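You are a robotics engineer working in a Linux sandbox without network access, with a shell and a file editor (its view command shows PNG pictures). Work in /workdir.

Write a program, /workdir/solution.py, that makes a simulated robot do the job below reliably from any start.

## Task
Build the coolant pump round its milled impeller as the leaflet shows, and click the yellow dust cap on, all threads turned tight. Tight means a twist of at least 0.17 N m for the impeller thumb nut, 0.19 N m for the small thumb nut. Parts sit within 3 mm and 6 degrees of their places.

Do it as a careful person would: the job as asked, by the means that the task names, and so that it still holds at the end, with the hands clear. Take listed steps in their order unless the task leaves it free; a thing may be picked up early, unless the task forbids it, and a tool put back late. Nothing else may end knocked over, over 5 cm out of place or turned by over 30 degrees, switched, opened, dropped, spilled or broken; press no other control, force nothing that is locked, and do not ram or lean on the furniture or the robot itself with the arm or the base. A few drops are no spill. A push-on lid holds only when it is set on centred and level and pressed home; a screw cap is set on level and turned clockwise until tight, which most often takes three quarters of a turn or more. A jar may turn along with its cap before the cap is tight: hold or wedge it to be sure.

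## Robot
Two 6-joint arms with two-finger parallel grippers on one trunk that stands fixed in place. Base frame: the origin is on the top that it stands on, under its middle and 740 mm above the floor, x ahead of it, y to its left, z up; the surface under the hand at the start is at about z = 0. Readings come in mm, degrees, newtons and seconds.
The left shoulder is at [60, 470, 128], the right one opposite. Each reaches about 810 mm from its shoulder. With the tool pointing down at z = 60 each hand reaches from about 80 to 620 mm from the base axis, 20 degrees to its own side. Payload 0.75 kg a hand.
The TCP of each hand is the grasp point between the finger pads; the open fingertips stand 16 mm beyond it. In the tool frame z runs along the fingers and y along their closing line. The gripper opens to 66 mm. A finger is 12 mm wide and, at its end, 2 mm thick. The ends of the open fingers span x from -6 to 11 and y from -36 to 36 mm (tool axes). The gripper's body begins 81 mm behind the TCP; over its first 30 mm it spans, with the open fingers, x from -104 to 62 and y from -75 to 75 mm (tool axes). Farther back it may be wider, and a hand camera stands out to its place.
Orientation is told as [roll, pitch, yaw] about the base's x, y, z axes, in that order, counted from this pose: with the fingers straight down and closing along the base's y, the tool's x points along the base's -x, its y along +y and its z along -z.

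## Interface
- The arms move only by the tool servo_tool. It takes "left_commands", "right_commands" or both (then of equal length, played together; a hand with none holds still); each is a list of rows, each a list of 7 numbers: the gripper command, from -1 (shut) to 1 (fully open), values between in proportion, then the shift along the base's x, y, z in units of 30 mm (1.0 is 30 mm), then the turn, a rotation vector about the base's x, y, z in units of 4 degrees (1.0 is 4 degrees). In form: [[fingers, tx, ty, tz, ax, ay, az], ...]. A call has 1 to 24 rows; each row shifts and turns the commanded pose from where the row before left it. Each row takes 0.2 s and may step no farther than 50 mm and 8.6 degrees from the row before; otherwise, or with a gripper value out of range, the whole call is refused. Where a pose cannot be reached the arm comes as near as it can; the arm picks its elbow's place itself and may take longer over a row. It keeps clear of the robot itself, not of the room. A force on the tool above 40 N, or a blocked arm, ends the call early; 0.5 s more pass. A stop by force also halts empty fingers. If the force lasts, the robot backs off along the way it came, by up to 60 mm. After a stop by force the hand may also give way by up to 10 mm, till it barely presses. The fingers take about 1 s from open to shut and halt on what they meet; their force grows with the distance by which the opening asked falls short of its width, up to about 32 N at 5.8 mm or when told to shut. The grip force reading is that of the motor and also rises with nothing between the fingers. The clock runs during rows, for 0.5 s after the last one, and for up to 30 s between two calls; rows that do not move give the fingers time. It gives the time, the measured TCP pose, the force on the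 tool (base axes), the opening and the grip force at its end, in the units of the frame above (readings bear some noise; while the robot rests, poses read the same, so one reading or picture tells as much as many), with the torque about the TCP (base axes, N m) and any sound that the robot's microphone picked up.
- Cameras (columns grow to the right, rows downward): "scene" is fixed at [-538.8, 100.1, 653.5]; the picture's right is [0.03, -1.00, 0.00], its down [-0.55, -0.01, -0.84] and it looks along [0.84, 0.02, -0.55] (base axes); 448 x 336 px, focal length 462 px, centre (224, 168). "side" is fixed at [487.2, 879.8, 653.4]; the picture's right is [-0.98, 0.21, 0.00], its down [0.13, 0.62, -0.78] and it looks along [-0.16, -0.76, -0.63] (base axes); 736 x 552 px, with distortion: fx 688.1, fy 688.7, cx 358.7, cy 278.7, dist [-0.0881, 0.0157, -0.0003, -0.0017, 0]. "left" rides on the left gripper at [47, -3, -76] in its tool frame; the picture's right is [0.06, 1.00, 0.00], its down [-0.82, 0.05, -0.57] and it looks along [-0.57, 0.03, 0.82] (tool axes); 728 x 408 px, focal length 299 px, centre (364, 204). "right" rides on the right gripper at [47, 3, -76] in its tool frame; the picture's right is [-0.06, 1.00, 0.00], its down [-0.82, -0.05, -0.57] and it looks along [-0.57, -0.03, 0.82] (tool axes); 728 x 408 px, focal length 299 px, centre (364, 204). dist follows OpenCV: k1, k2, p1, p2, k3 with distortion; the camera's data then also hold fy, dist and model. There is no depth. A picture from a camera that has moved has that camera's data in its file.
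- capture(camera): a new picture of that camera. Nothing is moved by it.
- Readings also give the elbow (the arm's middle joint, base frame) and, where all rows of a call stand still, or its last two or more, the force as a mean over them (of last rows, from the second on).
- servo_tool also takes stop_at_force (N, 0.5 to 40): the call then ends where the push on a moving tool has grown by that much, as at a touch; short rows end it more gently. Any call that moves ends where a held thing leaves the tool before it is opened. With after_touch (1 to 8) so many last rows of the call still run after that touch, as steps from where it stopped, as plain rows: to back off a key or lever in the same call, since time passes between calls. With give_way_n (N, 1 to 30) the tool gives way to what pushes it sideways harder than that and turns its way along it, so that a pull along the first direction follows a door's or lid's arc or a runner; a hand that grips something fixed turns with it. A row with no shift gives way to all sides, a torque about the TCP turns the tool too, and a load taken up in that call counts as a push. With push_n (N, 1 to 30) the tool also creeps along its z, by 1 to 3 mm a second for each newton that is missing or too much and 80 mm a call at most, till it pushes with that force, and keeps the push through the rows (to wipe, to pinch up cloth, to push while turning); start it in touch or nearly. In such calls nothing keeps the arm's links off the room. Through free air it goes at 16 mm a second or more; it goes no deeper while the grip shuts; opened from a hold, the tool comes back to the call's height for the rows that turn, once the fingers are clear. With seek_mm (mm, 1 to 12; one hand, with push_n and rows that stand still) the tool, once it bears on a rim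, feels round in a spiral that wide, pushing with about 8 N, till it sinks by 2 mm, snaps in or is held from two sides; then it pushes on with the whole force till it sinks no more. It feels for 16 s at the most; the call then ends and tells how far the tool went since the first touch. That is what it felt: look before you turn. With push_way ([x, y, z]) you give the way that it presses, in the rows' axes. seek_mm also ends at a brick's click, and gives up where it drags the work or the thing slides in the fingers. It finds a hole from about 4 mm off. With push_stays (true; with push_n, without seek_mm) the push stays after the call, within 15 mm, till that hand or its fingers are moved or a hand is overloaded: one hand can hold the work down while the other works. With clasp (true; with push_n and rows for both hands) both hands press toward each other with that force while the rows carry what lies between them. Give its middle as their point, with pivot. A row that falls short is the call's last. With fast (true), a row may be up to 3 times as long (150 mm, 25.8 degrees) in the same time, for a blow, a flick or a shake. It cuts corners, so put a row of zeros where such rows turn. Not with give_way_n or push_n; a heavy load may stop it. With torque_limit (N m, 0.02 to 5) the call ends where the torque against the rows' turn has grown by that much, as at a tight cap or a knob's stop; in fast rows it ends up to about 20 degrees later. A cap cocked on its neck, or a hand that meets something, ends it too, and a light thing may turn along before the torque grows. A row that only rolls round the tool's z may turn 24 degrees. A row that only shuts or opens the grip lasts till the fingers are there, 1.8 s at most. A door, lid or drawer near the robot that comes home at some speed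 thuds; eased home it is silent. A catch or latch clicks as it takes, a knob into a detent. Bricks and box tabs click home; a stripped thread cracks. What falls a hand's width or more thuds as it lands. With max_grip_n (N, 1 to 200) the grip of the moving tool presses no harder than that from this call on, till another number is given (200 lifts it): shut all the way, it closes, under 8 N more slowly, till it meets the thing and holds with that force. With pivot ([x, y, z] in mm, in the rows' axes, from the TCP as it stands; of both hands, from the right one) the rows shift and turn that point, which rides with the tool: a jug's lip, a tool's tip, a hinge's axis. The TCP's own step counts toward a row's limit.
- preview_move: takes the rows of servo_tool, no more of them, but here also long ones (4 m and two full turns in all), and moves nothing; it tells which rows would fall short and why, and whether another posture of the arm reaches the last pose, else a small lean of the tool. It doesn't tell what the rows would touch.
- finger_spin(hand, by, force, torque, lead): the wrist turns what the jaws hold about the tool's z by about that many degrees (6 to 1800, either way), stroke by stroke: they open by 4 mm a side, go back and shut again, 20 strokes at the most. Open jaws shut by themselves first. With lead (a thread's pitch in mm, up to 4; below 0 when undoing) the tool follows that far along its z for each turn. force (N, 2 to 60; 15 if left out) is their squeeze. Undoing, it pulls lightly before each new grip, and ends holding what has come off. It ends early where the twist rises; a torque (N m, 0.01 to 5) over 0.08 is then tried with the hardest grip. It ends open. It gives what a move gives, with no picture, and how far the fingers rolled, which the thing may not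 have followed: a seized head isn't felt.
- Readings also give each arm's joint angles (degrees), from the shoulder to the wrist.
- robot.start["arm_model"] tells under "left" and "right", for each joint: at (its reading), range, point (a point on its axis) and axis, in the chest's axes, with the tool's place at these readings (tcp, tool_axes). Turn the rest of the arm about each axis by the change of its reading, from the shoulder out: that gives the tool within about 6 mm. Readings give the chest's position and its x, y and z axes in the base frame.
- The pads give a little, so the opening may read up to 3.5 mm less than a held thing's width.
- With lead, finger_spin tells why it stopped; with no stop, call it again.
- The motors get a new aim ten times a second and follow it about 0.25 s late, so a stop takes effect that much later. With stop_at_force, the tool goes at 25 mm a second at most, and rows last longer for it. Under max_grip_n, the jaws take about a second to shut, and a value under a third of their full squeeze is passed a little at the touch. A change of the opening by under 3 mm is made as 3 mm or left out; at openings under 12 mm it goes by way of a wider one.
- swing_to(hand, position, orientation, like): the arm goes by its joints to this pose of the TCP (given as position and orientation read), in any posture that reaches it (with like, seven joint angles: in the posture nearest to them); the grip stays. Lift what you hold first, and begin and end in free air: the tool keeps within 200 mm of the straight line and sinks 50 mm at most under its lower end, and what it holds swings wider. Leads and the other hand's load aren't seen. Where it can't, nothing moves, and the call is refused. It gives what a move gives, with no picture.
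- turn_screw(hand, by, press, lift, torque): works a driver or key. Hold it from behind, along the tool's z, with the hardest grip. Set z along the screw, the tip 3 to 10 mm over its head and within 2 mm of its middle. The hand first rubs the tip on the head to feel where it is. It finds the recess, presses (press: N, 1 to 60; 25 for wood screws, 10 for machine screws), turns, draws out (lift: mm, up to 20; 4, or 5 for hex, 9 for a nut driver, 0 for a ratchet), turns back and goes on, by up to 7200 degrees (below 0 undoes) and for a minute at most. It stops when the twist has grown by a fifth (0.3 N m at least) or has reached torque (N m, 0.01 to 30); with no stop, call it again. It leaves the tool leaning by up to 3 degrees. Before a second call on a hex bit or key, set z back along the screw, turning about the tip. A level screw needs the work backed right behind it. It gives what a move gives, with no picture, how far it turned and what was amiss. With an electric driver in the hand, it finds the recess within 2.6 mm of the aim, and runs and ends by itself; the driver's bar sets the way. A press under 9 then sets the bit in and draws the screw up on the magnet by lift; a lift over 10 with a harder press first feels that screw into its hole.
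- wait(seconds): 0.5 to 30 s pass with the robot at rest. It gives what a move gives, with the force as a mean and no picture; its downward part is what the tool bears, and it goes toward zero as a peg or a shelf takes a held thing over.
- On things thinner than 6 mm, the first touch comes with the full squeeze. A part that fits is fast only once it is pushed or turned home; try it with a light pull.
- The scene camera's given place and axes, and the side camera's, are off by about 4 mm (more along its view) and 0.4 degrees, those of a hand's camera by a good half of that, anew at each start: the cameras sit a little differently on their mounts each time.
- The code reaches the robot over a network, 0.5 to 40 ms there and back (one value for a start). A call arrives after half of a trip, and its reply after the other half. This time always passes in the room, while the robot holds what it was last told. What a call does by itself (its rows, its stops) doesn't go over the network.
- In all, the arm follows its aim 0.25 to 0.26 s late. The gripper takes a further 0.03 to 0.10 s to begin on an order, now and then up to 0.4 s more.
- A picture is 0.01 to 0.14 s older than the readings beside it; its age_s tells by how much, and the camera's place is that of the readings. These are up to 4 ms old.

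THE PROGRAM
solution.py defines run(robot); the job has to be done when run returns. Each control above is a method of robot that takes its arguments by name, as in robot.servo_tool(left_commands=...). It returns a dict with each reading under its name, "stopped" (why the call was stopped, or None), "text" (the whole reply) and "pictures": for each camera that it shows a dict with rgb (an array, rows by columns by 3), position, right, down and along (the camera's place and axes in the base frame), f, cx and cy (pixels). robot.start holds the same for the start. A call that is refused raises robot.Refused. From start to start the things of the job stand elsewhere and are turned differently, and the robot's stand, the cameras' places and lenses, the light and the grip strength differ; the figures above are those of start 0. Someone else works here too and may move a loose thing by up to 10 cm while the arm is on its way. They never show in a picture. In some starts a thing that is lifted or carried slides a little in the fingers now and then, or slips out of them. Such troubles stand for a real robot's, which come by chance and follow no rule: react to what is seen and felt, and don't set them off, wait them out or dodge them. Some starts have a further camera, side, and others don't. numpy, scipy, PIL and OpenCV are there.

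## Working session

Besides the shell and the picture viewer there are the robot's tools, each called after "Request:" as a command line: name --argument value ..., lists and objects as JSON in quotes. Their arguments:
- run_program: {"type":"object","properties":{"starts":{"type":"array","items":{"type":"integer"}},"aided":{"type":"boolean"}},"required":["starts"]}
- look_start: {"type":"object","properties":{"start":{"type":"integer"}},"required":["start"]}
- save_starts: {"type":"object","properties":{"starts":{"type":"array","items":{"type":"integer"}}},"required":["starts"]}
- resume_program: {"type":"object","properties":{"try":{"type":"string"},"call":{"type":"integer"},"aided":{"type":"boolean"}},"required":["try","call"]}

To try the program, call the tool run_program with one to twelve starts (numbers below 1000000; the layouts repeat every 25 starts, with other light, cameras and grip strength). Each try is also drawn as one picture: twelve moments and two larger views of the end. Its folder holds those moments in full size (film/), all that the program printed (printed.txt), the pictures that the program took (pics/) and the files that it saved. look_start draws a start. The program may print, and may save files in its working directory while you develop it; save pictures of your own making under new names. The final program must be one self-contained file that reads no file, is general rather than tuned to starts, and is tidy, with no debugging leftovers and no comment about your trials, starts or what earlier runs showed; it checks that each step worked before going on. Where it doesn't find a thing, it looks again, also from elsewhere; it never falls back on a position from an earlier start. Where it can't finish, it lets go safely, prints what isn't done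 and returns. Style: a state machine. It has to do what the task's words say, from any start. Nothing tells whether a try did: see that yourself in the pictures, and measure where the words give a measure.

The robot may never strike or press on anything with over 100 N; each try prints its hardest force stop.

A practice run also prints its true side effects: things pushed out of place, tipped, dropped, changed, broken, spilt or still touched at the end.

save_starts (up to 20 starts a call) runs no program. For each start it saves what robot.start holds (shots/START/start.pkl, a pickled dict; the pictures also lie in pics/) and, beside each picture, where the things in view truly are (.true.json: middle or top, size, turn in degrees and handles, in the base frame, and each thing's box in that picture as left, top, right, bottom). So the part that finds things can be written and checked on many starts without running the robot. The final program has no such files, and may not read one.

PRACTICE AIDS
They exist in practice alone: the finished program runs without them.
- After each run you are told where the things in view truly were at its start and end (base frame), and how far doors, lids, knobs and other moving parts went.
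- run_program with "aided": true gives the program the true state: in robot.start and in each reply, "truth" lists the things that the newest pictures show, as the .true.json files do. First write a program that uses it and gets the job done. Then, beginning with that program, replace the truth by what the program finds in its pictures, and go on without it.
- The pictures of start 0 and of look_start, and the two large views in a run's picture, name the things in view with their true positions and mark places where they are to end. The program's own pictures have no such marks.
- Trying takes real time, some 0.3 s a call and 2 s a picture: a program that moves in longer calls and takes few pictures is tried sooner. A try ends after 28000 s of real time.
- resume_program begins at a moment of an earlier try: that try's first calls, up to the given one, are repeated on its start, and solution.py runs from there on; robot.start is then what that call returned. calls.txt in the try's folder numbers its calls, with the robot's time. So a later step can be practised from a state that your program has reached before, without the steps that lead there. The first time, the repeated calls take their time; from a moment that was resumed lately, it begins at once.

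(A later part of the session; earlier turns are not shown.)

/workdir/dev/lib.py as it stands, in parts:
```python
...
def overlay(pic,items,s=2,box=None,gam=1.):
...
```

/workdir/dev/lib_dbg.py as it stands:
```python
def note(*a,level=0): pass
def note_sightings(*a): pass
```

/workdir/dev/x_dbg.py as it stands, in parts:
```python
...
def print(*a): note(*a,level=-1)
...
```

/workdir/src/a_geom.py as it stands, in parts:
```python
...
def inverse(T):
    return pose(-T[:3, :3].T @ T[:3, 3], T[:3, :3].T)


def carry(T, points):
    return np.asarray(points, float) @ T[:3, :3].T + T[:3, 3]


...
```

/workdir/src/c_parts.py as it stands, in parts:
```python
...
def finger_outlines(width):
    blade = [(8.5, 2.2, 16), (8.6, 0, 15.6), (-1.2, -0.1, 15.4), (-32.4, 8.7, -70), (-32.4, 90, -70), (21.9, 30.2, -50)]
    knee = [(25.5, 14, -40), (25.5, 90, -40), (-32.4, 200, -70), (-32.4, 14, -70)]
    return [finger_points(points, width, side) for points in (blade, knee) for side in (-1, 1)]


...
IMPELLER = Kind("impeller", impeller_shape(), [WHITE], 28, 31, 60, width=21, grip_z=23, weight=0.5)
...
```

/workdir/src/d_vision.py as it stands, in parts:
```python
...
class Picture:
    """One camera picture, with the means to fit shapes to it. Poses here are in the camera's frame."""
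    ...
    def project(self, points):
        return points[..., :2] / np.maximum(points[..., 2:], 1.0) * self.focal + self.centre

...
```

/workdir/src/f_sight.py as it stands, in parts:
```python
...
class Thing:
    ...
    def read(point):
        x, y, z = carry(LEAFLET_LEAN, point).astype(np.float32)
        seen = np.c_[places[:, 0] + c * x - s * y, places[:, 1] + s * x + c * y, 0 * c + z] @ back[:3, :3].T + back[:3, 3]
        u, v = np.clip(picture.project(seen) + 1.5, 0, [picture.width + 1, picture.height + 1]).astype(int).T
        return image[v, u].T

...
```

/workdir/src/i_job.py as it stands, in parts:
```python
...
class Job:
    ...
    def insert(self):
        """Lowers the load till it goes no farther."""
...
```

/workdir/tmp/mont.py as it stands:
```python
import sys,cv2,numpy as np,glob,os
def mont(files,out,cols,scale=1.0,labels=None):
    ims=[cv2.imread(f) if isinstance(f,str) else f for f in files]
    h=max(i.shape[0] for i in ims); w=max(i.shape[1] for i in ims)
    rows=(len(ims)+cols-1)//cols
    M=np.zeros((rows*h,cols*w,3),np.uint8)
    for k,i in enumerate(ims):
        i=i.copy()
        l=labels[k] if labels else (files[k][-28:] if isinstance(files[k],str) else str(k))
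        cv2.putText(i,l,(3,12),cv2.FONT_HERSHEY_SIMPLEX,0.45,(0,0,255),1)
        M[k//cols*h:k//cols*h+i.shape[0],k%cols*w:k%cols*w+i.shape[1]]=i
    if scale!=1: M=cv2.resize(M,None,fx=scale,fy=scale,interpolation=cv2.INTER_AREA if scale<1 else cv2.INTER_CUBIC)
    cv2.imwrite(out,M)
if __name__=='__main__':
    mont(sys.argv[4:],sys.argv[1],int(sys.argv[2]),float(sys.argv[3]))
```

View /workdir/runs/015_start6/film.png

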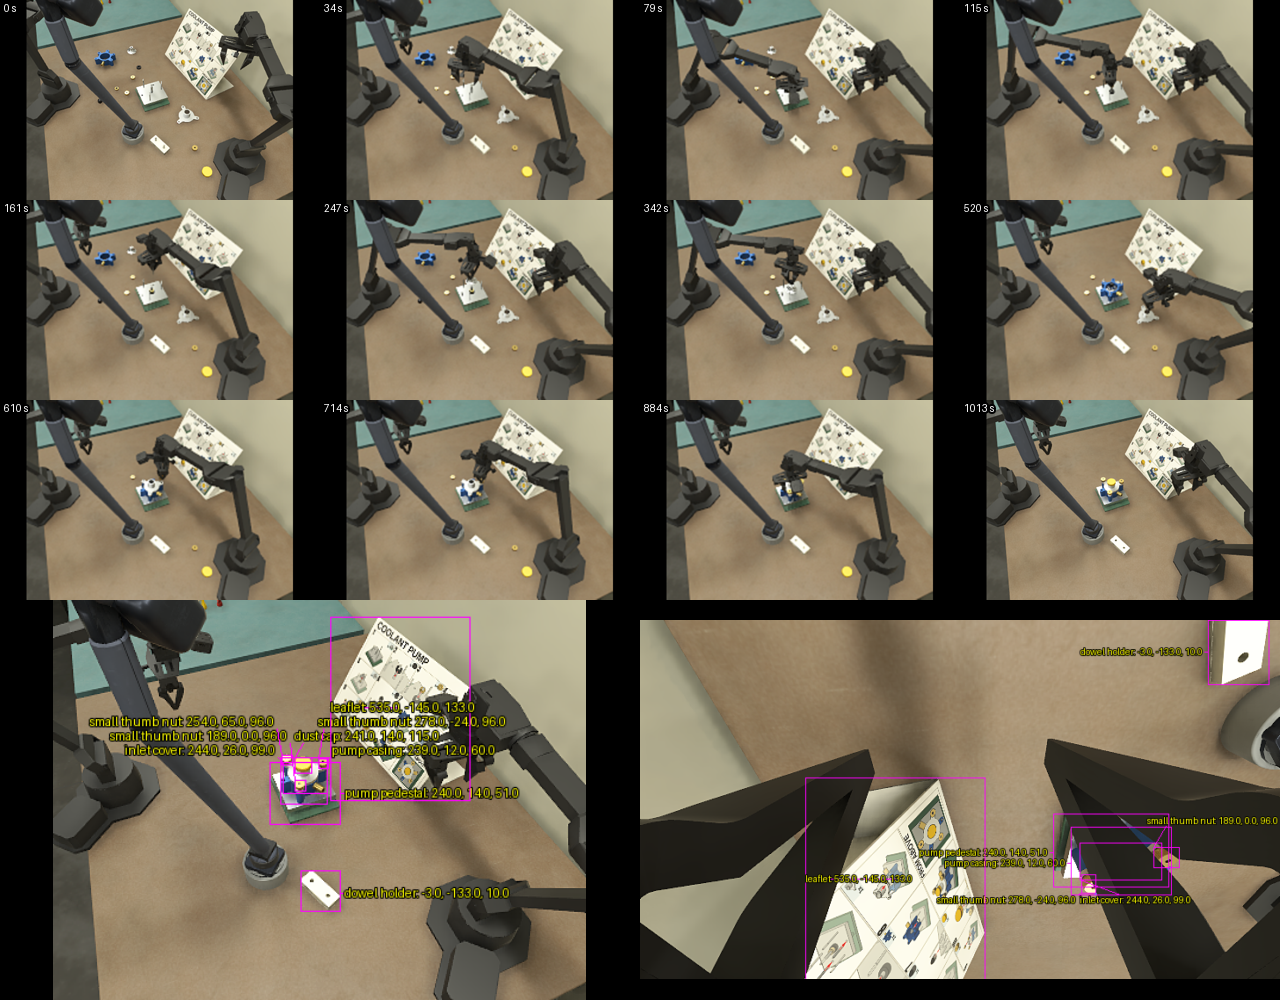

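```bash
cd /workdir; mkdir -p bak; tar czf bak/v1.tgz src dev; f(){ dev/lg 015_start6 $1 | awk -v a=$2 -v b=$3 '{n=substr($1,2)+0} n>=a && n<=b'; }; f 2 132 143; f 2 237 312 | grep -v "route\|==\|pedestal True"; f 1 368 422 | grep -v stopped; f 2 838 858
```

```text
[132]   load share 0.84 [ 0.3 -0.   0.2 -0.  -0.6  0. ] w 6.70
[132] == align dowel pin t=132
[134]   load share 0.87 [-0.  -0.2  0.2 -0.1 -0.3 -0. ] w 6.70
[134]   pedestal True share 0.82 n 95 [ 0.2  0.8  0.1 -0.  -0.1  0.1]
[137]   off 14 [-1.  -0.4 -0.7] [-0.4  0.3  0. ]
[139]   pedestal True share 0.64 n 90 [ 1.  -0.1  0.1 -0.3 -0.4  0.2]
[139]   off 9 [-0.  -0.4  1.8] [-0.2  0.  -0. ]
[141]   load share 0.95 [-0.1 -0.   0.1 -0.2  0.1  0. ] w 6.70
[141]   pedestal True share 0.61 n 87 [ 0.7 -0.1 -0.  -0.3 -0.4  0.3]
[141]   off 5 [ 0.6 -0.4  3.3] [-0.1 -0.3 -0.1]
[143]   pedestal True share 0.57 n 79 [ 0.2  0.  -0.  -0.1 -0.1  0.1]
[143]   off 2 [-0.8  1.  -1.2] [-0.1 -0.4 -0.1]
[143] == back_off dowel pin t=132
[237]   load share 0.68 [ 0.  -0.   0.  -0.1 -0.1 -0.2] w 20.20
[239]   load share 0.72 [-0.1 -0.1 -0.1 -0.1  0.2  0. ] w 20.20
[242]   off 14 [-0.6 -0.8  0.2] [-0.5 -0.1 -0.2]
[244]   off 9 [-0.6 -0.5  1.1] [-0.5 -0.2 -0.3]
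[246]   load share 0.71 [-0.1 -0.  -0.1  0.   0.2  0.2] w 20.20
[246]   off 5 [ 0.1 -0.1  2.3] [-0.6 -0.1 -0.1]
[248]   off 2 [-0.1  0.4  0.2] [-0.6 -0.1 -0.2]
[249]   lower 3 [ 0.6 -1.2 41.9] [6.9, -14.9, 3.5]
[250]   lower 3 [-0.3 -1.  37.8] [5.9, -16.5, 3.8]
[251]   lower 3 [ 0.2 -1.  36.3] [5.3, -14.5, 3.3]
[252]   lower 6 [-0.4 -0.2 30.7] [5.0, -12.6, 3.9]
[253]   lower 6 [-1.  -0.4 25.5] [4.5, -12.1, 3.1]
[254]   lower 6 [ 0.1 -0.4 22.2] [3.3, -10.7, 3.6]
[255]   lower 6 [ 0.  -0.5 19.7] [4.8, -14.1, 9.1]
[256]   lower 6 [ 0.4 -0.5 19.4] [5.0, -10.3, 14.4]
[257]   lower 6 [ 1.2 -0.4 18.9] [2.7, -8.0, 18.7]
[260]   load share 0.35 [ 0.3 -0.9 -2.3 -2.8 -1.9  0.4] w 18.20
[263]   off 14 [-0.7 -1.1 -3.9] [ 0.3  0.4 -0.2]
[265]   off 9 [-0.3 -0.1  0.8] [ 0.2  0.4 -0.1]
[267]   load share 0.40 [ 0.1 -0.  -0.2 -0.3 -0.1  0.5] w 18.20
[267]   off 5 [ 0.5 -0.   1.2] [-0.2  0.5  0.4]
[269]   off 2 [ 0.1  0.  -1. ] [-0.1  0.5  0.4]
[270]   lower 3 [ 0.3  0.1 39.4] [0.7, -3.8, 4.6]
[271]   lower 3 [ 0.5  0.  38.1] [0.8, -3.3, 4.9]
[272]   lower 3 [-0.8  0.1 32.3] [2.5, -5.8, 4.4]
[273]   lower 6 [-1.   0.2 27.2] [1.6, -6.3, 5.1]
[274]   lower 6 [-1.  -0.9 23.8] [2.6, -6.9, 11.5]
[275]   lower 6 [ 1.5 -0.6 23. ] [4.0, -13.8, 17.6]
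[276]   lower 6 [ 1.8 -0.8 22.7] [2.5, -9.9, 21.4]
[279]   load share 0.57 [-0.8  1.5 -2.3  4.3  2.9  2.5] w 18.10
[282]   off 14 [-1.2 -0.7 -2.2] [-0.   0.   0.1]
[284]   off 9 [0.2 0.8 2.7] [-0.2 -0.1  0. ]
[286]   load share 0.71 [-0.4  0.  -0.3  0.4  0.9  6.3] w 18.20
[286]   off 5 [-0.9 -0.2 -0.9] [0.7 0.3 6.3]
[288]   off 2 [-0.3 -0.6  1.9] [0.6 0.2 6.2]
[289]   lower 3 [ 1.1 -0.8 44. ] [5.2, -12.6, 3.9]
[290]   lower 3 [-0.5 -0.7 39.4] [5.2, -15.4, 3.3]
[291]   lower 3 [-0.7 -0.8 36.9] [6.0, -13.9, 3.8]
[292]   lower 3 [-0.6 -0.7 34.9] [5.2, -14.1, 3.5]
[293]   lower 6 [-1.3 -0.6 29. ] [5.3, -13.1, 2.8]
[294]   lower 6 [-0.3 -0.5 25.6] [3.6, -11.7, 3.7]
[295]   lower 6 [-0.5 -0.3 20.6] [4.7, -11.6, 3.8]
[296]   lower 6 [-0.2 -0.1 20.1] [4.3, -11.9, 11.6]
[297]   lower 6 [ 1.  -0.4 19.9] [3.6, -10.8, 15.0]
[300]   load share 0.77 [-0.5  0.9  0.   1.7  1.   3.6] w 18.20
[303]   off 14 [ 0.9 -0.3 -0.1] [-0.  -0.2 -0.1]
[305]   off 9 [-0.1 -0.4 -0.4] [ 0.2 -0.1 -0.2]
[307]   load share 0.83 [ 0.  -0.  -0.1  0.  -0.1  1.1] w 18.20
[307]   off 5 [-0.7 -0.3 -0.4] [ 0.2 -0.2  0.9]
[309]   off 2 [ 0.1 -0.4  1.4] [ 0.1 -0.2  0.9]
[310]   lower 3 [-0.8 -0.3 40.1] [1.6, -4.6, 4.4]
[311]   lower 3 [-0.4 -0.2 38.7] [1.3, -4.9, 4.8]
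[312]   lower 3 [ 0.  -0.1 36. ] [1.3, -4.0, 4.8]
[368]   lower 3 [-0.2  0.5  7.1] [4.5, -5.5, 16.3]
[368] == screw impeller thumb nut t=359
[369]   stroke h 6.4 tip [ 0.2 -0.4  9.2] j6 149 w 20.7 Tq 0.01 [2.1, -2.2, 10.7] [ 0.1  1.   1.2 -3.9 -2.5  6.5]
[372]   recentre [ 0.1 -0.2  3.3]
[375]   stroke h 5.3 tip [-0.3 -2.1 13.4] j6 149 w 20.4 Tq 0.03 [3.9, -5.8, 0.6] [ 0.2 -1.   0.3 -3.4 -0.6  7.1]
[378]   recentre [-1.3  1.9 -6.3]
[381]   stroke h 4.3 tip [ 0.2 -1.4  8.1] j6 149 w 20.4 Tq 0.07 [1.6, 0.0, -9.0] [-1.1 -0.7 -0.1 -3.6  2.1  6.6]
[384]   recentre [ 0.5  1.2 -2.6]
[387]   stroke h 3.2 tip [-0.  -1.3  8.1] j6 149 w 20.4 Tq 0.03 [4.1, -8.1, -2.7] [ 0.5 -0.8  0.2 -2.5  1.5  4.9]
[390]   recentre [-0.5 -0.2 -2.7]
[393]   stroke h 2.2 tip [ 0.  -1.5  4.8] j6 150 w 20.3 Tq 0.04 [-3.5, 12.8, -0.3] [-1.5  0.9  0.9 -2.8  0.2  3.4]
[396]   recentre [0.9 0.4 2.7]
[399]   stroke h 1.2 tip [-0.1 -1.4  9.1] j6 149 w 20.3 Tq 0.07 [-0.4, 4.5, -9.7] [ 0.3 -0.7 -0.6 -1.7  0.9  8.3]
[402]   recentre [-1.1  1.9 -6.9]
[405]   stroke h 0.1 tip [-0.1 -1.1  5.7] j6 149 w 20.3 Tq 0.02 [5.7, -15.0, 0.3] [ 0.6 -0.8  0.6 -1.4  0.5  5.9]
[408]   recentre [-0.3 -0.2 -2.9]
[411]   stroke h 0.0 tip [4.7 2.1 2.7] j6 8 w 20.2 Tq -0.42 [-0.9, 5.2, 9.8] [-1.2  1.4  0.5 -0.5  0.3 -0.5]
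[412]   tighten j6 6.8 Tq 0.030
[413]   tighten j6 9.3 Tq 0.071
[414]   tighten j6 11.4 Tq 0.242
[415]   tighten j6 14.0 Tq 0.209
[416]   tighten j6 16.8 Tq 0.184
[417]   tighten j6 19.2 Tq 0.250
[418]   tighten j6 21.7 Tq 0.314
[418] == release impeller thumb nut t=444
[421] == check impeller thumb nut t=447
[422]   pedestal True share 0.60 n 137 [-0.1  0.2  0.4  0.2 -0.3 -0.2]
[422]  CHECK impeller thumb nut share 0.73 n 39 [-0.4 -0.2 -0.5  0.4 -0.1 -0. ]
[422]    truth impeller thumb nut [ 0.  0. 99.] [89.0, 110.0] tilt 0 ped [240.0, 14.0] -135.00
[422] == next_step casing t=447
[422] == find casing t=447
[422] == approach casing t=447
[422]  plan left lean 0 direct True cost 10 [-15.4  12.7 110.5  -2.2  55.5  93.3] [389.  382.9  -3.6]
[838]   off 14 [-0.1  0.8  1.7] [ 0.3 -0.2  0.3]
[840]   pedestal True share 0.77 n 146 [ 0.3 -0.5  0.2 -0.1 -0.4  0.1]
[840]   off 9 [-1.1 -0.2 -0.9] [ 0.3 -0.4  0.5]
[842]   load share 0.68 [ 0.1  0.  -0.1  0.3  0.   0. ] w 40.30
[842]   pedestal True share 0.75 n 146 [ 0.5 -0.1  0.3 -0.  -0.3 -0. ]
[842]   off 5 [-0.9 -0.3  1.9] [ 0.2 -0.6  0.5]
[844]   pedestal True share 0.75 n 145 [ 0.2  0.1  0.1  0.1 -0.2 -0. ]
[844]   off 2 [ 0.1 -0.3  3.9] [ 0.5 -0.8  0.4]
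[844] == insert dust cap t=829
[845]   lower 3 [ 0.3 -0.3 16.2] [6.6, 11.5, 4.0]
[846]   lower 3 [ 0.6  0.5 14.3] [5.3, 10.2, 3.2]
[847]   lower 3 [-0.5  0.5 10.3] [6.1, 11.7, 3.1]
[848]   lower 3 [-0.3 -0.1  8. ] [5.3, 11.4, 3.1]
[849]   lower 3 [-0.3 -0.   5.4] [5.8, 13.6, 3.7]
[850]   lower 3 [-0.1  0.3  3.5] [6.3, 13.7, 4.9]
[851]   lower 3 [0.  0.2 2.5] [8.0, 14.7, 8.1]
[852]   lower 3 [0.5 0.6 1.4] [7.4, 14.9, 10.0]
[853]   lower 3 [0.6 0.6 1.1] [6.7, 14.2, 11.6]
[854] SOUND ['heard: snap']
[854]   lower 3 [ 1.   0.4 -0.5] [5.6, 10.7, 9.7]
[855]   lower 3 [ 1.   0.4 -0.8] [7.0, 12.1, 13.4]
[856]   lower 3 [ 1.1  0.6 -2.8] [4.0, 10.1, 11.0]
[857]   lower 3 [ 1.4  0.5 -4.3] [4.3, 8.2, 11.2]
[858]   lower 3 [ 1.6  0.8 -6.9] [3.8, 6.4, 9.9]
[858] == press dust cap t=829
[858]   cap rests [-0.   1.8 -6.9]
```

```bash
cd /workdir; cat >> dev/lib.py <<'E'
def cams(run): return {c['n']:c for c in pickle.load(open(f'/workdir/runs/{run}/cams.pkl','rb'))}
def load_pic(run,n,cam=None):
    f=glob.glob(f'/workdir/runs/{run}/pics/{n:03d}_{cam or "*"}.png')[0]; d=json.load(open(f[:-4]+'.json')); d['rgb']=cv2.imread(f)[:,:,::-1]; p=Picture(d); c=cams(run).get(n)
    if c and cam in (None,c['hand']):
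        p.camera,p.doubt=c['camera'],c['doubt']; cov=np.zeros_like(p.free)
        for o in finger_outlines(c['width']): cv2.fillPoly(cov,[np.round(p.project(carry(inverse(c['mount']),o))).astype(np.int32)],1)
        p.free=1-cv2.dilate(cov,np.ones((7,7),np.uint8))
    return p,c
E
cat > tmp/i1.py <<'E'
import sys; sys.path.insert(0,'/workdir/dev')
from lib import *
run='015_start6'; ims=[]; C=cams(run); print([n for n in C if 221<=n<=325])
for n in [n for n in C if 221<=n<=325 and n in (223,228,235,239,260,279,286,307)]:
    p,c=load_pic(run,n)
    it=[(IMPELLER.shape,inverse(c['mount'])@c['held'])] if c['load'] else []
    ims.append(overlay(p,it,2,(250,20,480,250)))
mont(ims,'/workdir/tmp/a.png',4)
E
python3 tmp/i1.py
```

```text
[221, 224, 229, 235, 237, 239, 244, 246, 248, 260, 265, 267, 269, 279, 284, 286, 288, 300, 305, 307, 309, 325]Traceback (most recent call last):
  File "/workdir/tmp/i1.py", line 5, in <module>
    p,c=load_pic(run,n)
        ~~~~~~~~^^^^^^^
  File "/workdir/dev/lib.py", line 51, in load_pic
    f=glob.glob(f'/workdir/runs/{run}/pics/{n:03d}_{cam or "*"}.png')[0]; d=json.load(open(f[:-4]+'.json')); d['rgb']=cv2.imread(f)[:,:,::-1]; p=Picture(d); c=cams(run).get(n)
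      ~~~~~~~~~~~~~~~~~~~~~~~~~~~~~~~~~~~~~~~~~~~~~~~~~~~~~~~~~~~~~~~^^^
IndexError: list index out of range
```

View /workdir/tmp/a.png

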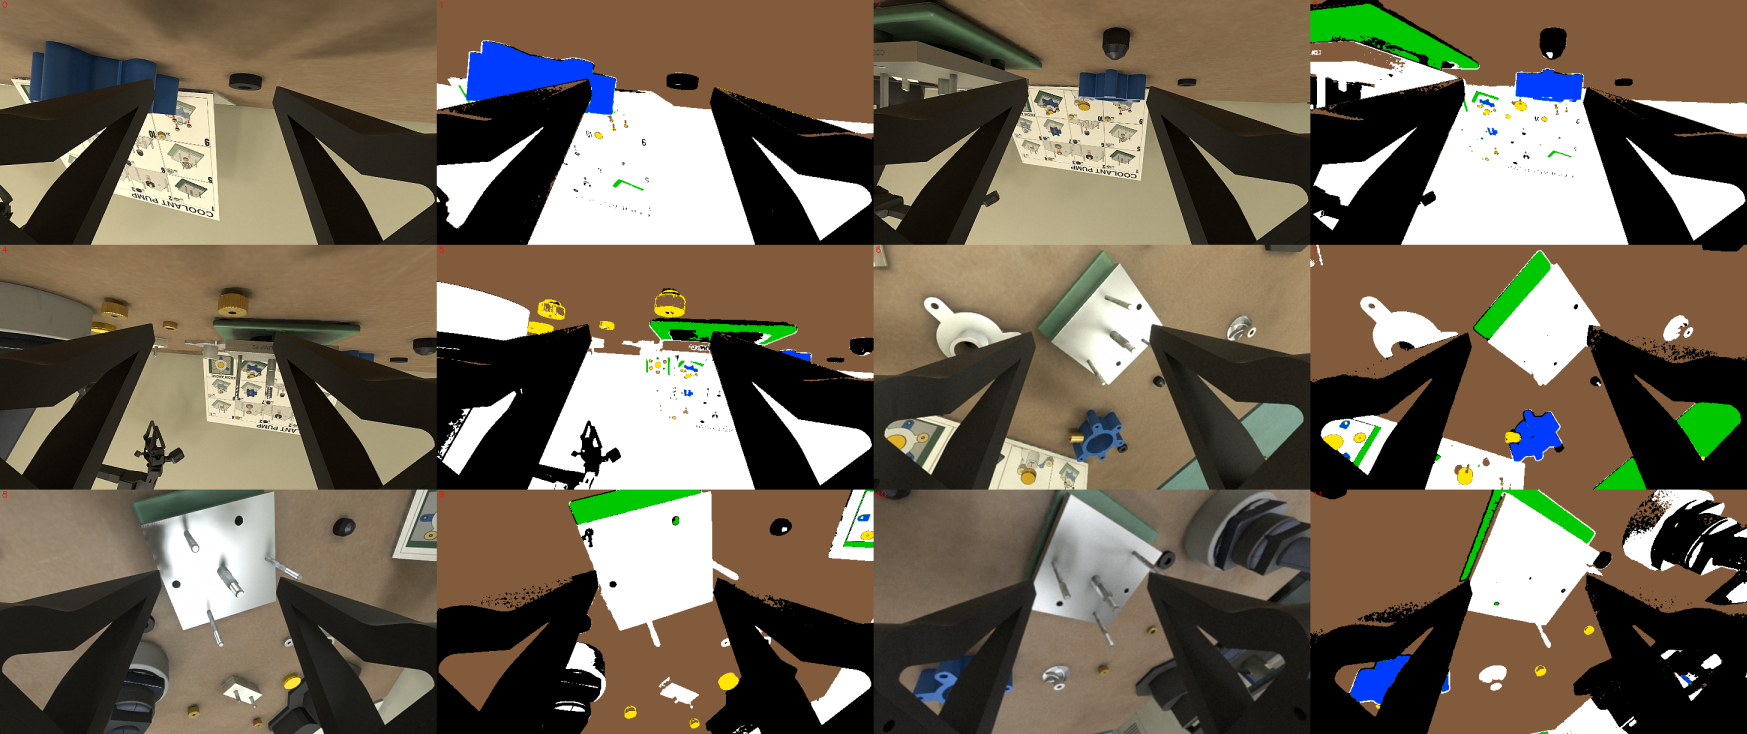

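```bash
cd /workdir; ls runs/015_start6/pics/*.png | xargs -n1 basename | sed -n '1,25p' | tr '\n' ' '; echo; sed -n '1,30p' runs/015_start6/calls.txt | cut -c1-150; python3 -c "
import pickle; print([c['n'] for c in pickle.load(open('runs/015_start6/cams.pkl','rb'))][:20])"
```

```text
000_left.png 000_right.png 000_scene.png 000_side.png 006_scene.png 007_side.png 010_left.png 012_left.png 016_left.png 020_right.png 022_right.png 026_right.png 030_left.png 035_left.png 042_left.png 045_left.png 049_left.png 054_left.png 056_left.png 059_left.png 084_left.png 086_left.png 092_left.png 099_left.png 101_left.png 
1 1.6 s swing_to
2 3.8 s servo_tool
3 4.5 s swing_to
4 6.7 s servo_tool
5 6.7 s capture
6 6.7 s capture
7 12.2 s servo_tool
8 12.2 s capture
9 15.2 s servo_tool
10 15.2 s capture
11 20.1 s servo_tool
12 20.8 s servo_tool
13 20.8 s capture
14 24.6 s servo_tool
15 26.9 s servo_tool
16 26.9 s capture
17 29.8 s servo_tool
18 29.8 s capture
19 34.4 s servo_tool
20 35.4 s servo_tool
21 35.4 s capture
22 38.5 s servo_tool
23 40.9 s servo_tool
24 40.9 s capture
25 41.2 s preview_move
26 42.3 s servo_tool
27 43.0 s servo_tool
28 44.4 s servo_tool
29 44.4 s capture
30 45.6 s servo_tool
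[8, 10, 13, 16, 18, 21, 24, 29, 35, 37, 40, 45, 47, 49, 70, 72, 77, 83, 85, 87]
```

```bash
cd /workdir; python3 - <<'E'
s=open('dev/lib.py').read()
s=s.replace('''f=glob.glob(f'/workdir/runs/{run}/pics/{n:03d}_{cam or "*"}.png')[0];''','''fs=sorted([f for f in glob.glob(f'/workdir/runs/{run}/pics/*.png') if f.endswith(('left.png','right.png'))],key=lambda f:int(f.split('/')[-1].split('_')[0])); C=list(cams(run)); f=fs[len(fs)-len(C)+C.index(n)];''')
open('dev/lib.py','w').write(s)
E
sed -i 's/(223,228,235,239,260,279,286,307)/(224,229,235,239,260,279,286,307)/' tmp/i1.py; python3 tmp/i1.py
```

```text
[221, 224, 229, 235, 237, 239, 244, 246, 248, 260, 265, 267, 269, 279, 284, 286, 288, 300, 305, 307, 309, 325]
```

View /workdir/tmp/a.png

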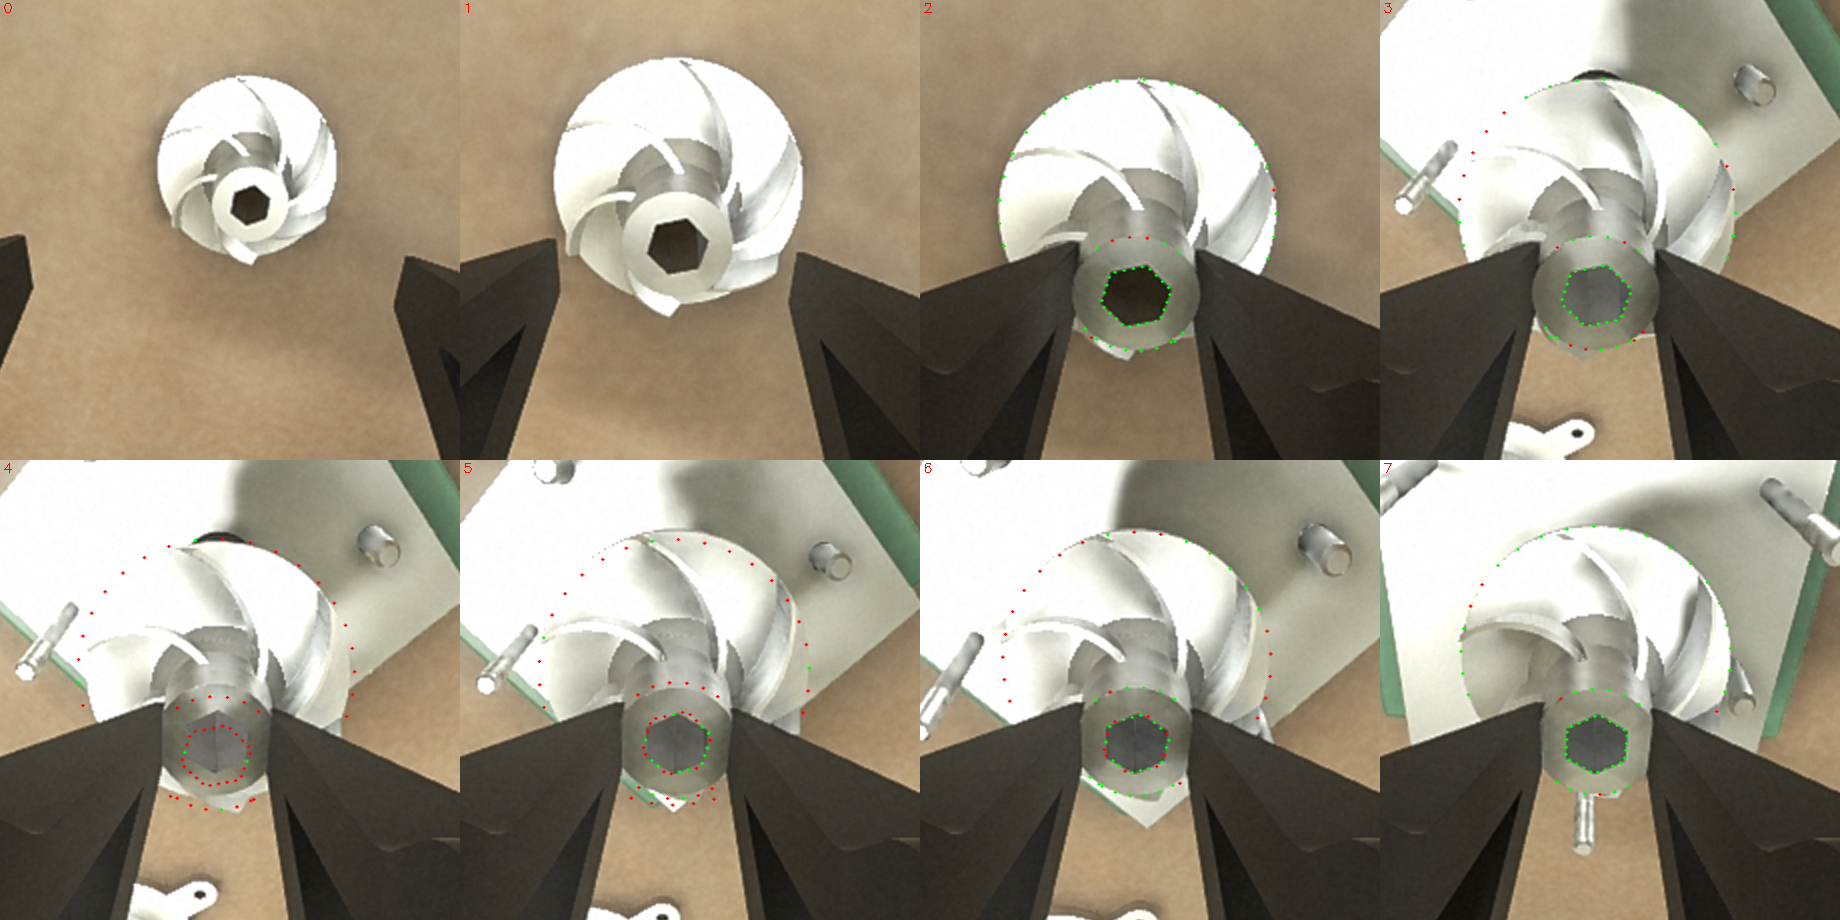

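```bash
cd /workdir; f(){ dev/lg 015_start6 $1 | awk -v a=$2 -v b=$3 '{n=substr($1,2)+0} n>=a && n<=b'; }; for r in "49 70" "98 116" "158 170" "312 325" "461 481" "520 532"; do f 2 $r | grep lower | sed 's/lower//; s/, / /g' | awk '{printf "%s | ", $0}' | sed 's/  */ /g'; echo; echo; done;  f 1 590 644 | grep -v stopped | cut -c1-140
```

```text
[50] 3 [-0.2 -0.2 57.8] [2.5 -4.8 6.1] | [51] 3 [ 0.6 -0.3 55.8] [0.6 -4.3 5.8] | [52] 3 [-0.1 -0.4 51.6] [1.7 -4.8 5.2] | [53] 6 [ 0.3 -0.2 47.2] [0.7 -3.9 5.9] | [54] 6 [ 0. 0. 41.1] [1.5 -3.9 6.0] | [55] 6 [ 0.3 -0. 34.6] [1.2 -4.6 5.1] | [56] 6 [ 0.4 0.4 30.4] [1.5 -10.0 11.6] | [57] 6 [ 0. 0.8 29.4] [-0.4 3.5 11.4] | [58] 6 [ 0.3 1. 27. ] [-1.1 -1.1 15.5] | [59] 6 [ 0.3 1.1 16.5] [0.2 -2.8 12.5] | [60] 6 [-0.2 0.7 7.7] [0.7 -3.1 8.4] | [61] 4.72 [-0.2 0.8 5.1] [0.0 -4.9 13.0] | [62] 3 [-0.2 0.9 2.3] [-0.1 -3.1 11.6] | [63] 3 [-0. 0.7 0.9] [-0.8 -2.0 12.6] | [64] 3 [-0.1 0.7 -0.9] [-2.3 -1.5 16.4] | [65] 3 [-0.1 0.6 -1. ] [-1.3 -0.5 20.8] | [66] 3 [-0. 0.6 -1. ] [-2.0 -1.5 24.6] | 

[98] 3 [ 0. 0.1 49.8] [4.3 -9.0 4.1] | [99] 3 [-0. 0.2 48. ] [2.2 -9.3 4.5] | [100] 3 [ 0.3 0.2 45.8] [2.8 -8.8 5.1] | [101] 3 [-0.3 0.3 42.6] [3.2 -6.7 5.3] | [102] 6 [-0.1 0.3 38.5] [2.8 -6.3 5.5] | [103] 6 [-0.6 0.3 34.3] [2.4 -4.1 5.4] | [104] 6 [-0.7 0.2 30.8] [1.0 -3.5 6.3] | [105] 6 [-0.9 -0. 24.7] [0.8 -3.7 5.2] | [106] 6 [-0.7 -0. 17.8] [1.0 -4.3 5.8] | [107] 6 [-0.7 -0.1 11.9] [1.0 -3.6 4.6] | [108] 6 [-0.9 -0. 6.8] [1.1 -3.2 6.5] | [109] 3.75 [-0.7 -0. 2.7] [2.0 -4.0 5.5] | [110] 3 [-0.1 0.3 1.1] [3.1 -7.3 10.4] | [111] 3 [-0.1 0.1 0.8] [3.0 -5.2 13.7] | [112] 3 [0.1 0.1 0.6] [2.0 -4.2 17.6] | 

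[158] 3 [-0.7 0. 13.6] [6.1 12.6 2.1] | [159] 3 [-0.4 0.2 10.6] [7.0 14.3 2.8] | [160] 3 [-0.4 -0. 9. ] [6.0 11.2 2.4] | [161] 6 [-0.2 0.1 5.7] [4.7 9.0 2.8] | [162] 3 [-0.3 0.1 3.4] [4.0 7.9 3.7] | [163] 3 [-0.1 0. 1.7] [3.5 7.2 3.7] | [164] 3 [-0.2 0.2 0.2] [4.0 6.9 6.2] | [165] 3 [0.4 0.3 0.1] [5.7 9.1 11.1] | [166] 3 [ 0.8 0.1 -0.2] [6.7 11.5 13.3] | 

[312] 3 [ 0. -0.1 36. ] [1.3 -4.0 4.8] | [313] 6 [-0.2 -0.1 29.2] [1.6 -4.7 5.1] | [314] 6 [ 0.5 -0.2 23.2] [0.8 -4.1 5.3] | [315] 6 [-0.3 -0.2 17.3] [0.4 -5.3 4.3] | [316] 6 [-0.1 -0.2 12.3] [1.2 -3.1 5.0] | [317] 6 [-0. 0. 6.7] [1.2 -3.4 5.8] | [318] 3.71 [-0.1 -0.3 2.3] [0.7 -3.1 5.9] | [319] 3 [ 0. -0.2 -0.2] [0.4 -3.7 9.6] | [320] 3 [ 0.2 -0. -0.3] [3.1 -7.4 16.7] | [321] 3 [ 0.5 -0. -0.3] [1.3 -5.5 17.9] | 

[461] 3 [-0.3 0.4 60.3] [3.1 -4.2 2.0] | [462] 3 [-0.2 -0.8 57.4] [2.6 -3.0 2.8] | [463] 3 [ 0.3 -0.5 55.1] [2.5 -2.3 3.1] | [464] 6 [-0.6 -0.2 48.2] [3.4 -4.3 1.8] | [465] 6 [ 0.1 -0.3 43.6] [2.1 -3.3 3.5] | [466] 6 [-0.5 -0.5 37.9] [1.8 -0.8 0.9] | [467] 6 [-0.4 -0.6 31. ] [2.0 -4.2 1.9] | [468] 6 [-0.2 -0.3 25.4] [2.9 -2.8 1.8] | [469] 6 [-0.5 -0.4 20.1] [2.7 -3.4 1.5] | [470] 6 [-0.6 -0.5 13.2] [1.6 -2.3 1.6] | [471] 6 [-0.4 -0.5 7.4] [2.8 -2.7 2.7] | [472] 4.42 [-0.5 -0.6 3.6] [2.2 -5.1 3.2] | [473] 3 [-0.7 -0.4 0.9] [1.9 -3.2 2.8] | [474] 3 [-0.2 -0.4 -0.6] [4.1 -4.9 8.1] | [475] 3 [-0.2 -0.4 -0.6] [1.6 -0.2 10.9] | [476] 3 [ 0.3 -0.5 -0.7] [4.5 -7.3 16.2] | 

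[521] 3 [-0.3 -0.5 19.3] [0.8 3.6 3.9] | [522] 3 [-0.1 -0.6 17.3] [1.9 1.8 3.9] | [523] 3 [-0.3 -0.8 13.7] [2.0 4.6 3.9] | [524] 6 [-0.5 -1. 8.5] [1.4 3.9 4.3] | [525] 5.53 [-0.5 -0.9 3.5] [1.4 0.7 3.4] | [526] 3 [-0.1 -0.9 0.2] [0.0 1.2 4.7] | [527] 3 [-0.1 -0.8 -0.3] [2.2 4.5 10.8] | [528] 3 [ 0.7 -0.8 -0.5] [4.2 7.2 15.3] | 

[590]   lower 3 [ 0.4 -0.1 10.9] [6.8, 12.4, 2.6]
[590] == screw small thumb nut t=592
[591]   stroke h 10.4 tip [-0.4  0.7 16.4] j6 150 w 23.8 Tq 0.05 [7.9, 14.3, 1.6] [ 2.8 -0.8  0.7 -3.7  1.2  1.7]
[594]   recentre [ 0.7 -0.   2.9]
[597]   stroke h 9.5 tip [ 2.1  3.2 19.6] j6 149 w 23.0 Tq 0.07 [-0.6, 2.8, -2.7] [-0.7 -0.8 -0.2 -5.5  2.6  6.6]
[600]   recentre [-2.7 -3.6 -2. ]
[603]   stroke h 8.7 tip [ 0.   0.  13.4] j6 149 w 23.2 Tq 0.04 [5.9, 13.2, 0.4] [ 1.7 -1.1  0.8 -2.9  1.4  6.5]
[608]   stroke h 7.9 tip [ 0.5  0.7 14.9] j6 149 w 23.2 Tq 0.06 [4.7, 10.0, 0.4] [ 1.5 -0.8  1.1 -3.1  0.8  5.2]
[611]   recentre [-0.5 -1.7 -0.6]
[614]   stroke h 7.0 tip [ 1.1  2.4 14.7] j6 149 w 23.2 Tq 0.01 [0.8, 4.9, -0.5] [-0.9 -1.   0.7 -4.8  1.5  4.7]
[617]   recentre [-2.3 -2.  -0.9]
[620]   stroke h 6.2 tip [ 0.7  1.6 13. ] j6 149 w 23.2 Tq 0.08 [1.4, 5.4, -1.9] [ 1.1 -1.1  0.4 -3.8  0.   6.5]
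[623]   recentre [-1.1 -1.1  0.6]
[626]   stroke h 5.4 tip [ 0.4  0.5 11.8] j6 150 w 23.2 Tq 0.10 [5.8, 12.5, -1.1] [ 1.6 -1.   0.4 -2.9  1.1  3.2]
[631]   stroke h 4.5 tip [ 0.1  0.3 14.1] j6 149 w 23.2 Tq 0.04 [5.4, 10.1, 0.6] [ 2.  -0.7  0.6 -3.7 -0.1  6. ]
[636]   stroke h 4.2 tip [-0.4 -1.1 13.8] j6 -34 w 23.4 Tq -0.37 [-0.1, 1.0, 1.5] [ 0.8  1.1  0.6 -1.3 -0.7  1. ]
[637]   tighten j6 -34.2 Tq 0.133
[638]   tighten j6 -31.9 Tq 0.204
[639]   tighten j6 -29.7 Tq 0.320
[640]   tighten j6 -27.2 Tq 0.324
[640] == release small thumb nut t=592
[643] == check small thumb nut t=592
[644]   pedestal True share 0.66 n 143 [ 0.5 -0.1 -0.4 -0.2 -0.2  0. ]
[644]  CHECK small thumb nut share 0.84 n 55 [-0.3 -0.5  1.7  1.3 -0.8  0. ]
[644]    truth small thumb nut [ 0.  53.7 96. ] [88.0, 104.0] tilt 0 ped [240.0, 14.0] -135.00
[644] == next_step small thumb nut t=592
[644] == find small thumb nut t=592
[644] == approach small thumb nut t=592
[644]  plan left lean 0 direct True cost 3 [-49.   18.  106.4  -2.3  54.5  -0.8] [318.6 170.8   0.9]
```

```bash
cd /workdir; ls; wc -l src/*.py; cat dev/build.sh; ls runs | tail -5
```

```text
bak
dev
pics
runs
shots
solution.py
src
start0
tmp
   89 src/a_geom.py
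  110 src/b_shape.py
  200 src/c_parts.py
  183 src/d_vision.py
  351 src/e_arm.py
  142 src/f_sight.py
  108 src/g_room.py
  164 src/h_plan.py
  453 src/i_job.py
 1800 total
#!/bin/bash
# build.sh final | build.sh [FROM-checkpoint] [stop-state stop-step]
cd /workdir
if [ "$1" = final ]; then cat src/*.py | grep -v '#dbg' > solution.py
else cat src/*.py dev/x_dbg.py > solution.py; echo "FROM='$1'; STOP_AT=('$2',${3:-0})" >> solution.py; fi
python3 -c "import ast;ast.parse(open('solution.py').read())"
012_start14
013_start14
014_start14
014_start4
015_start6
```

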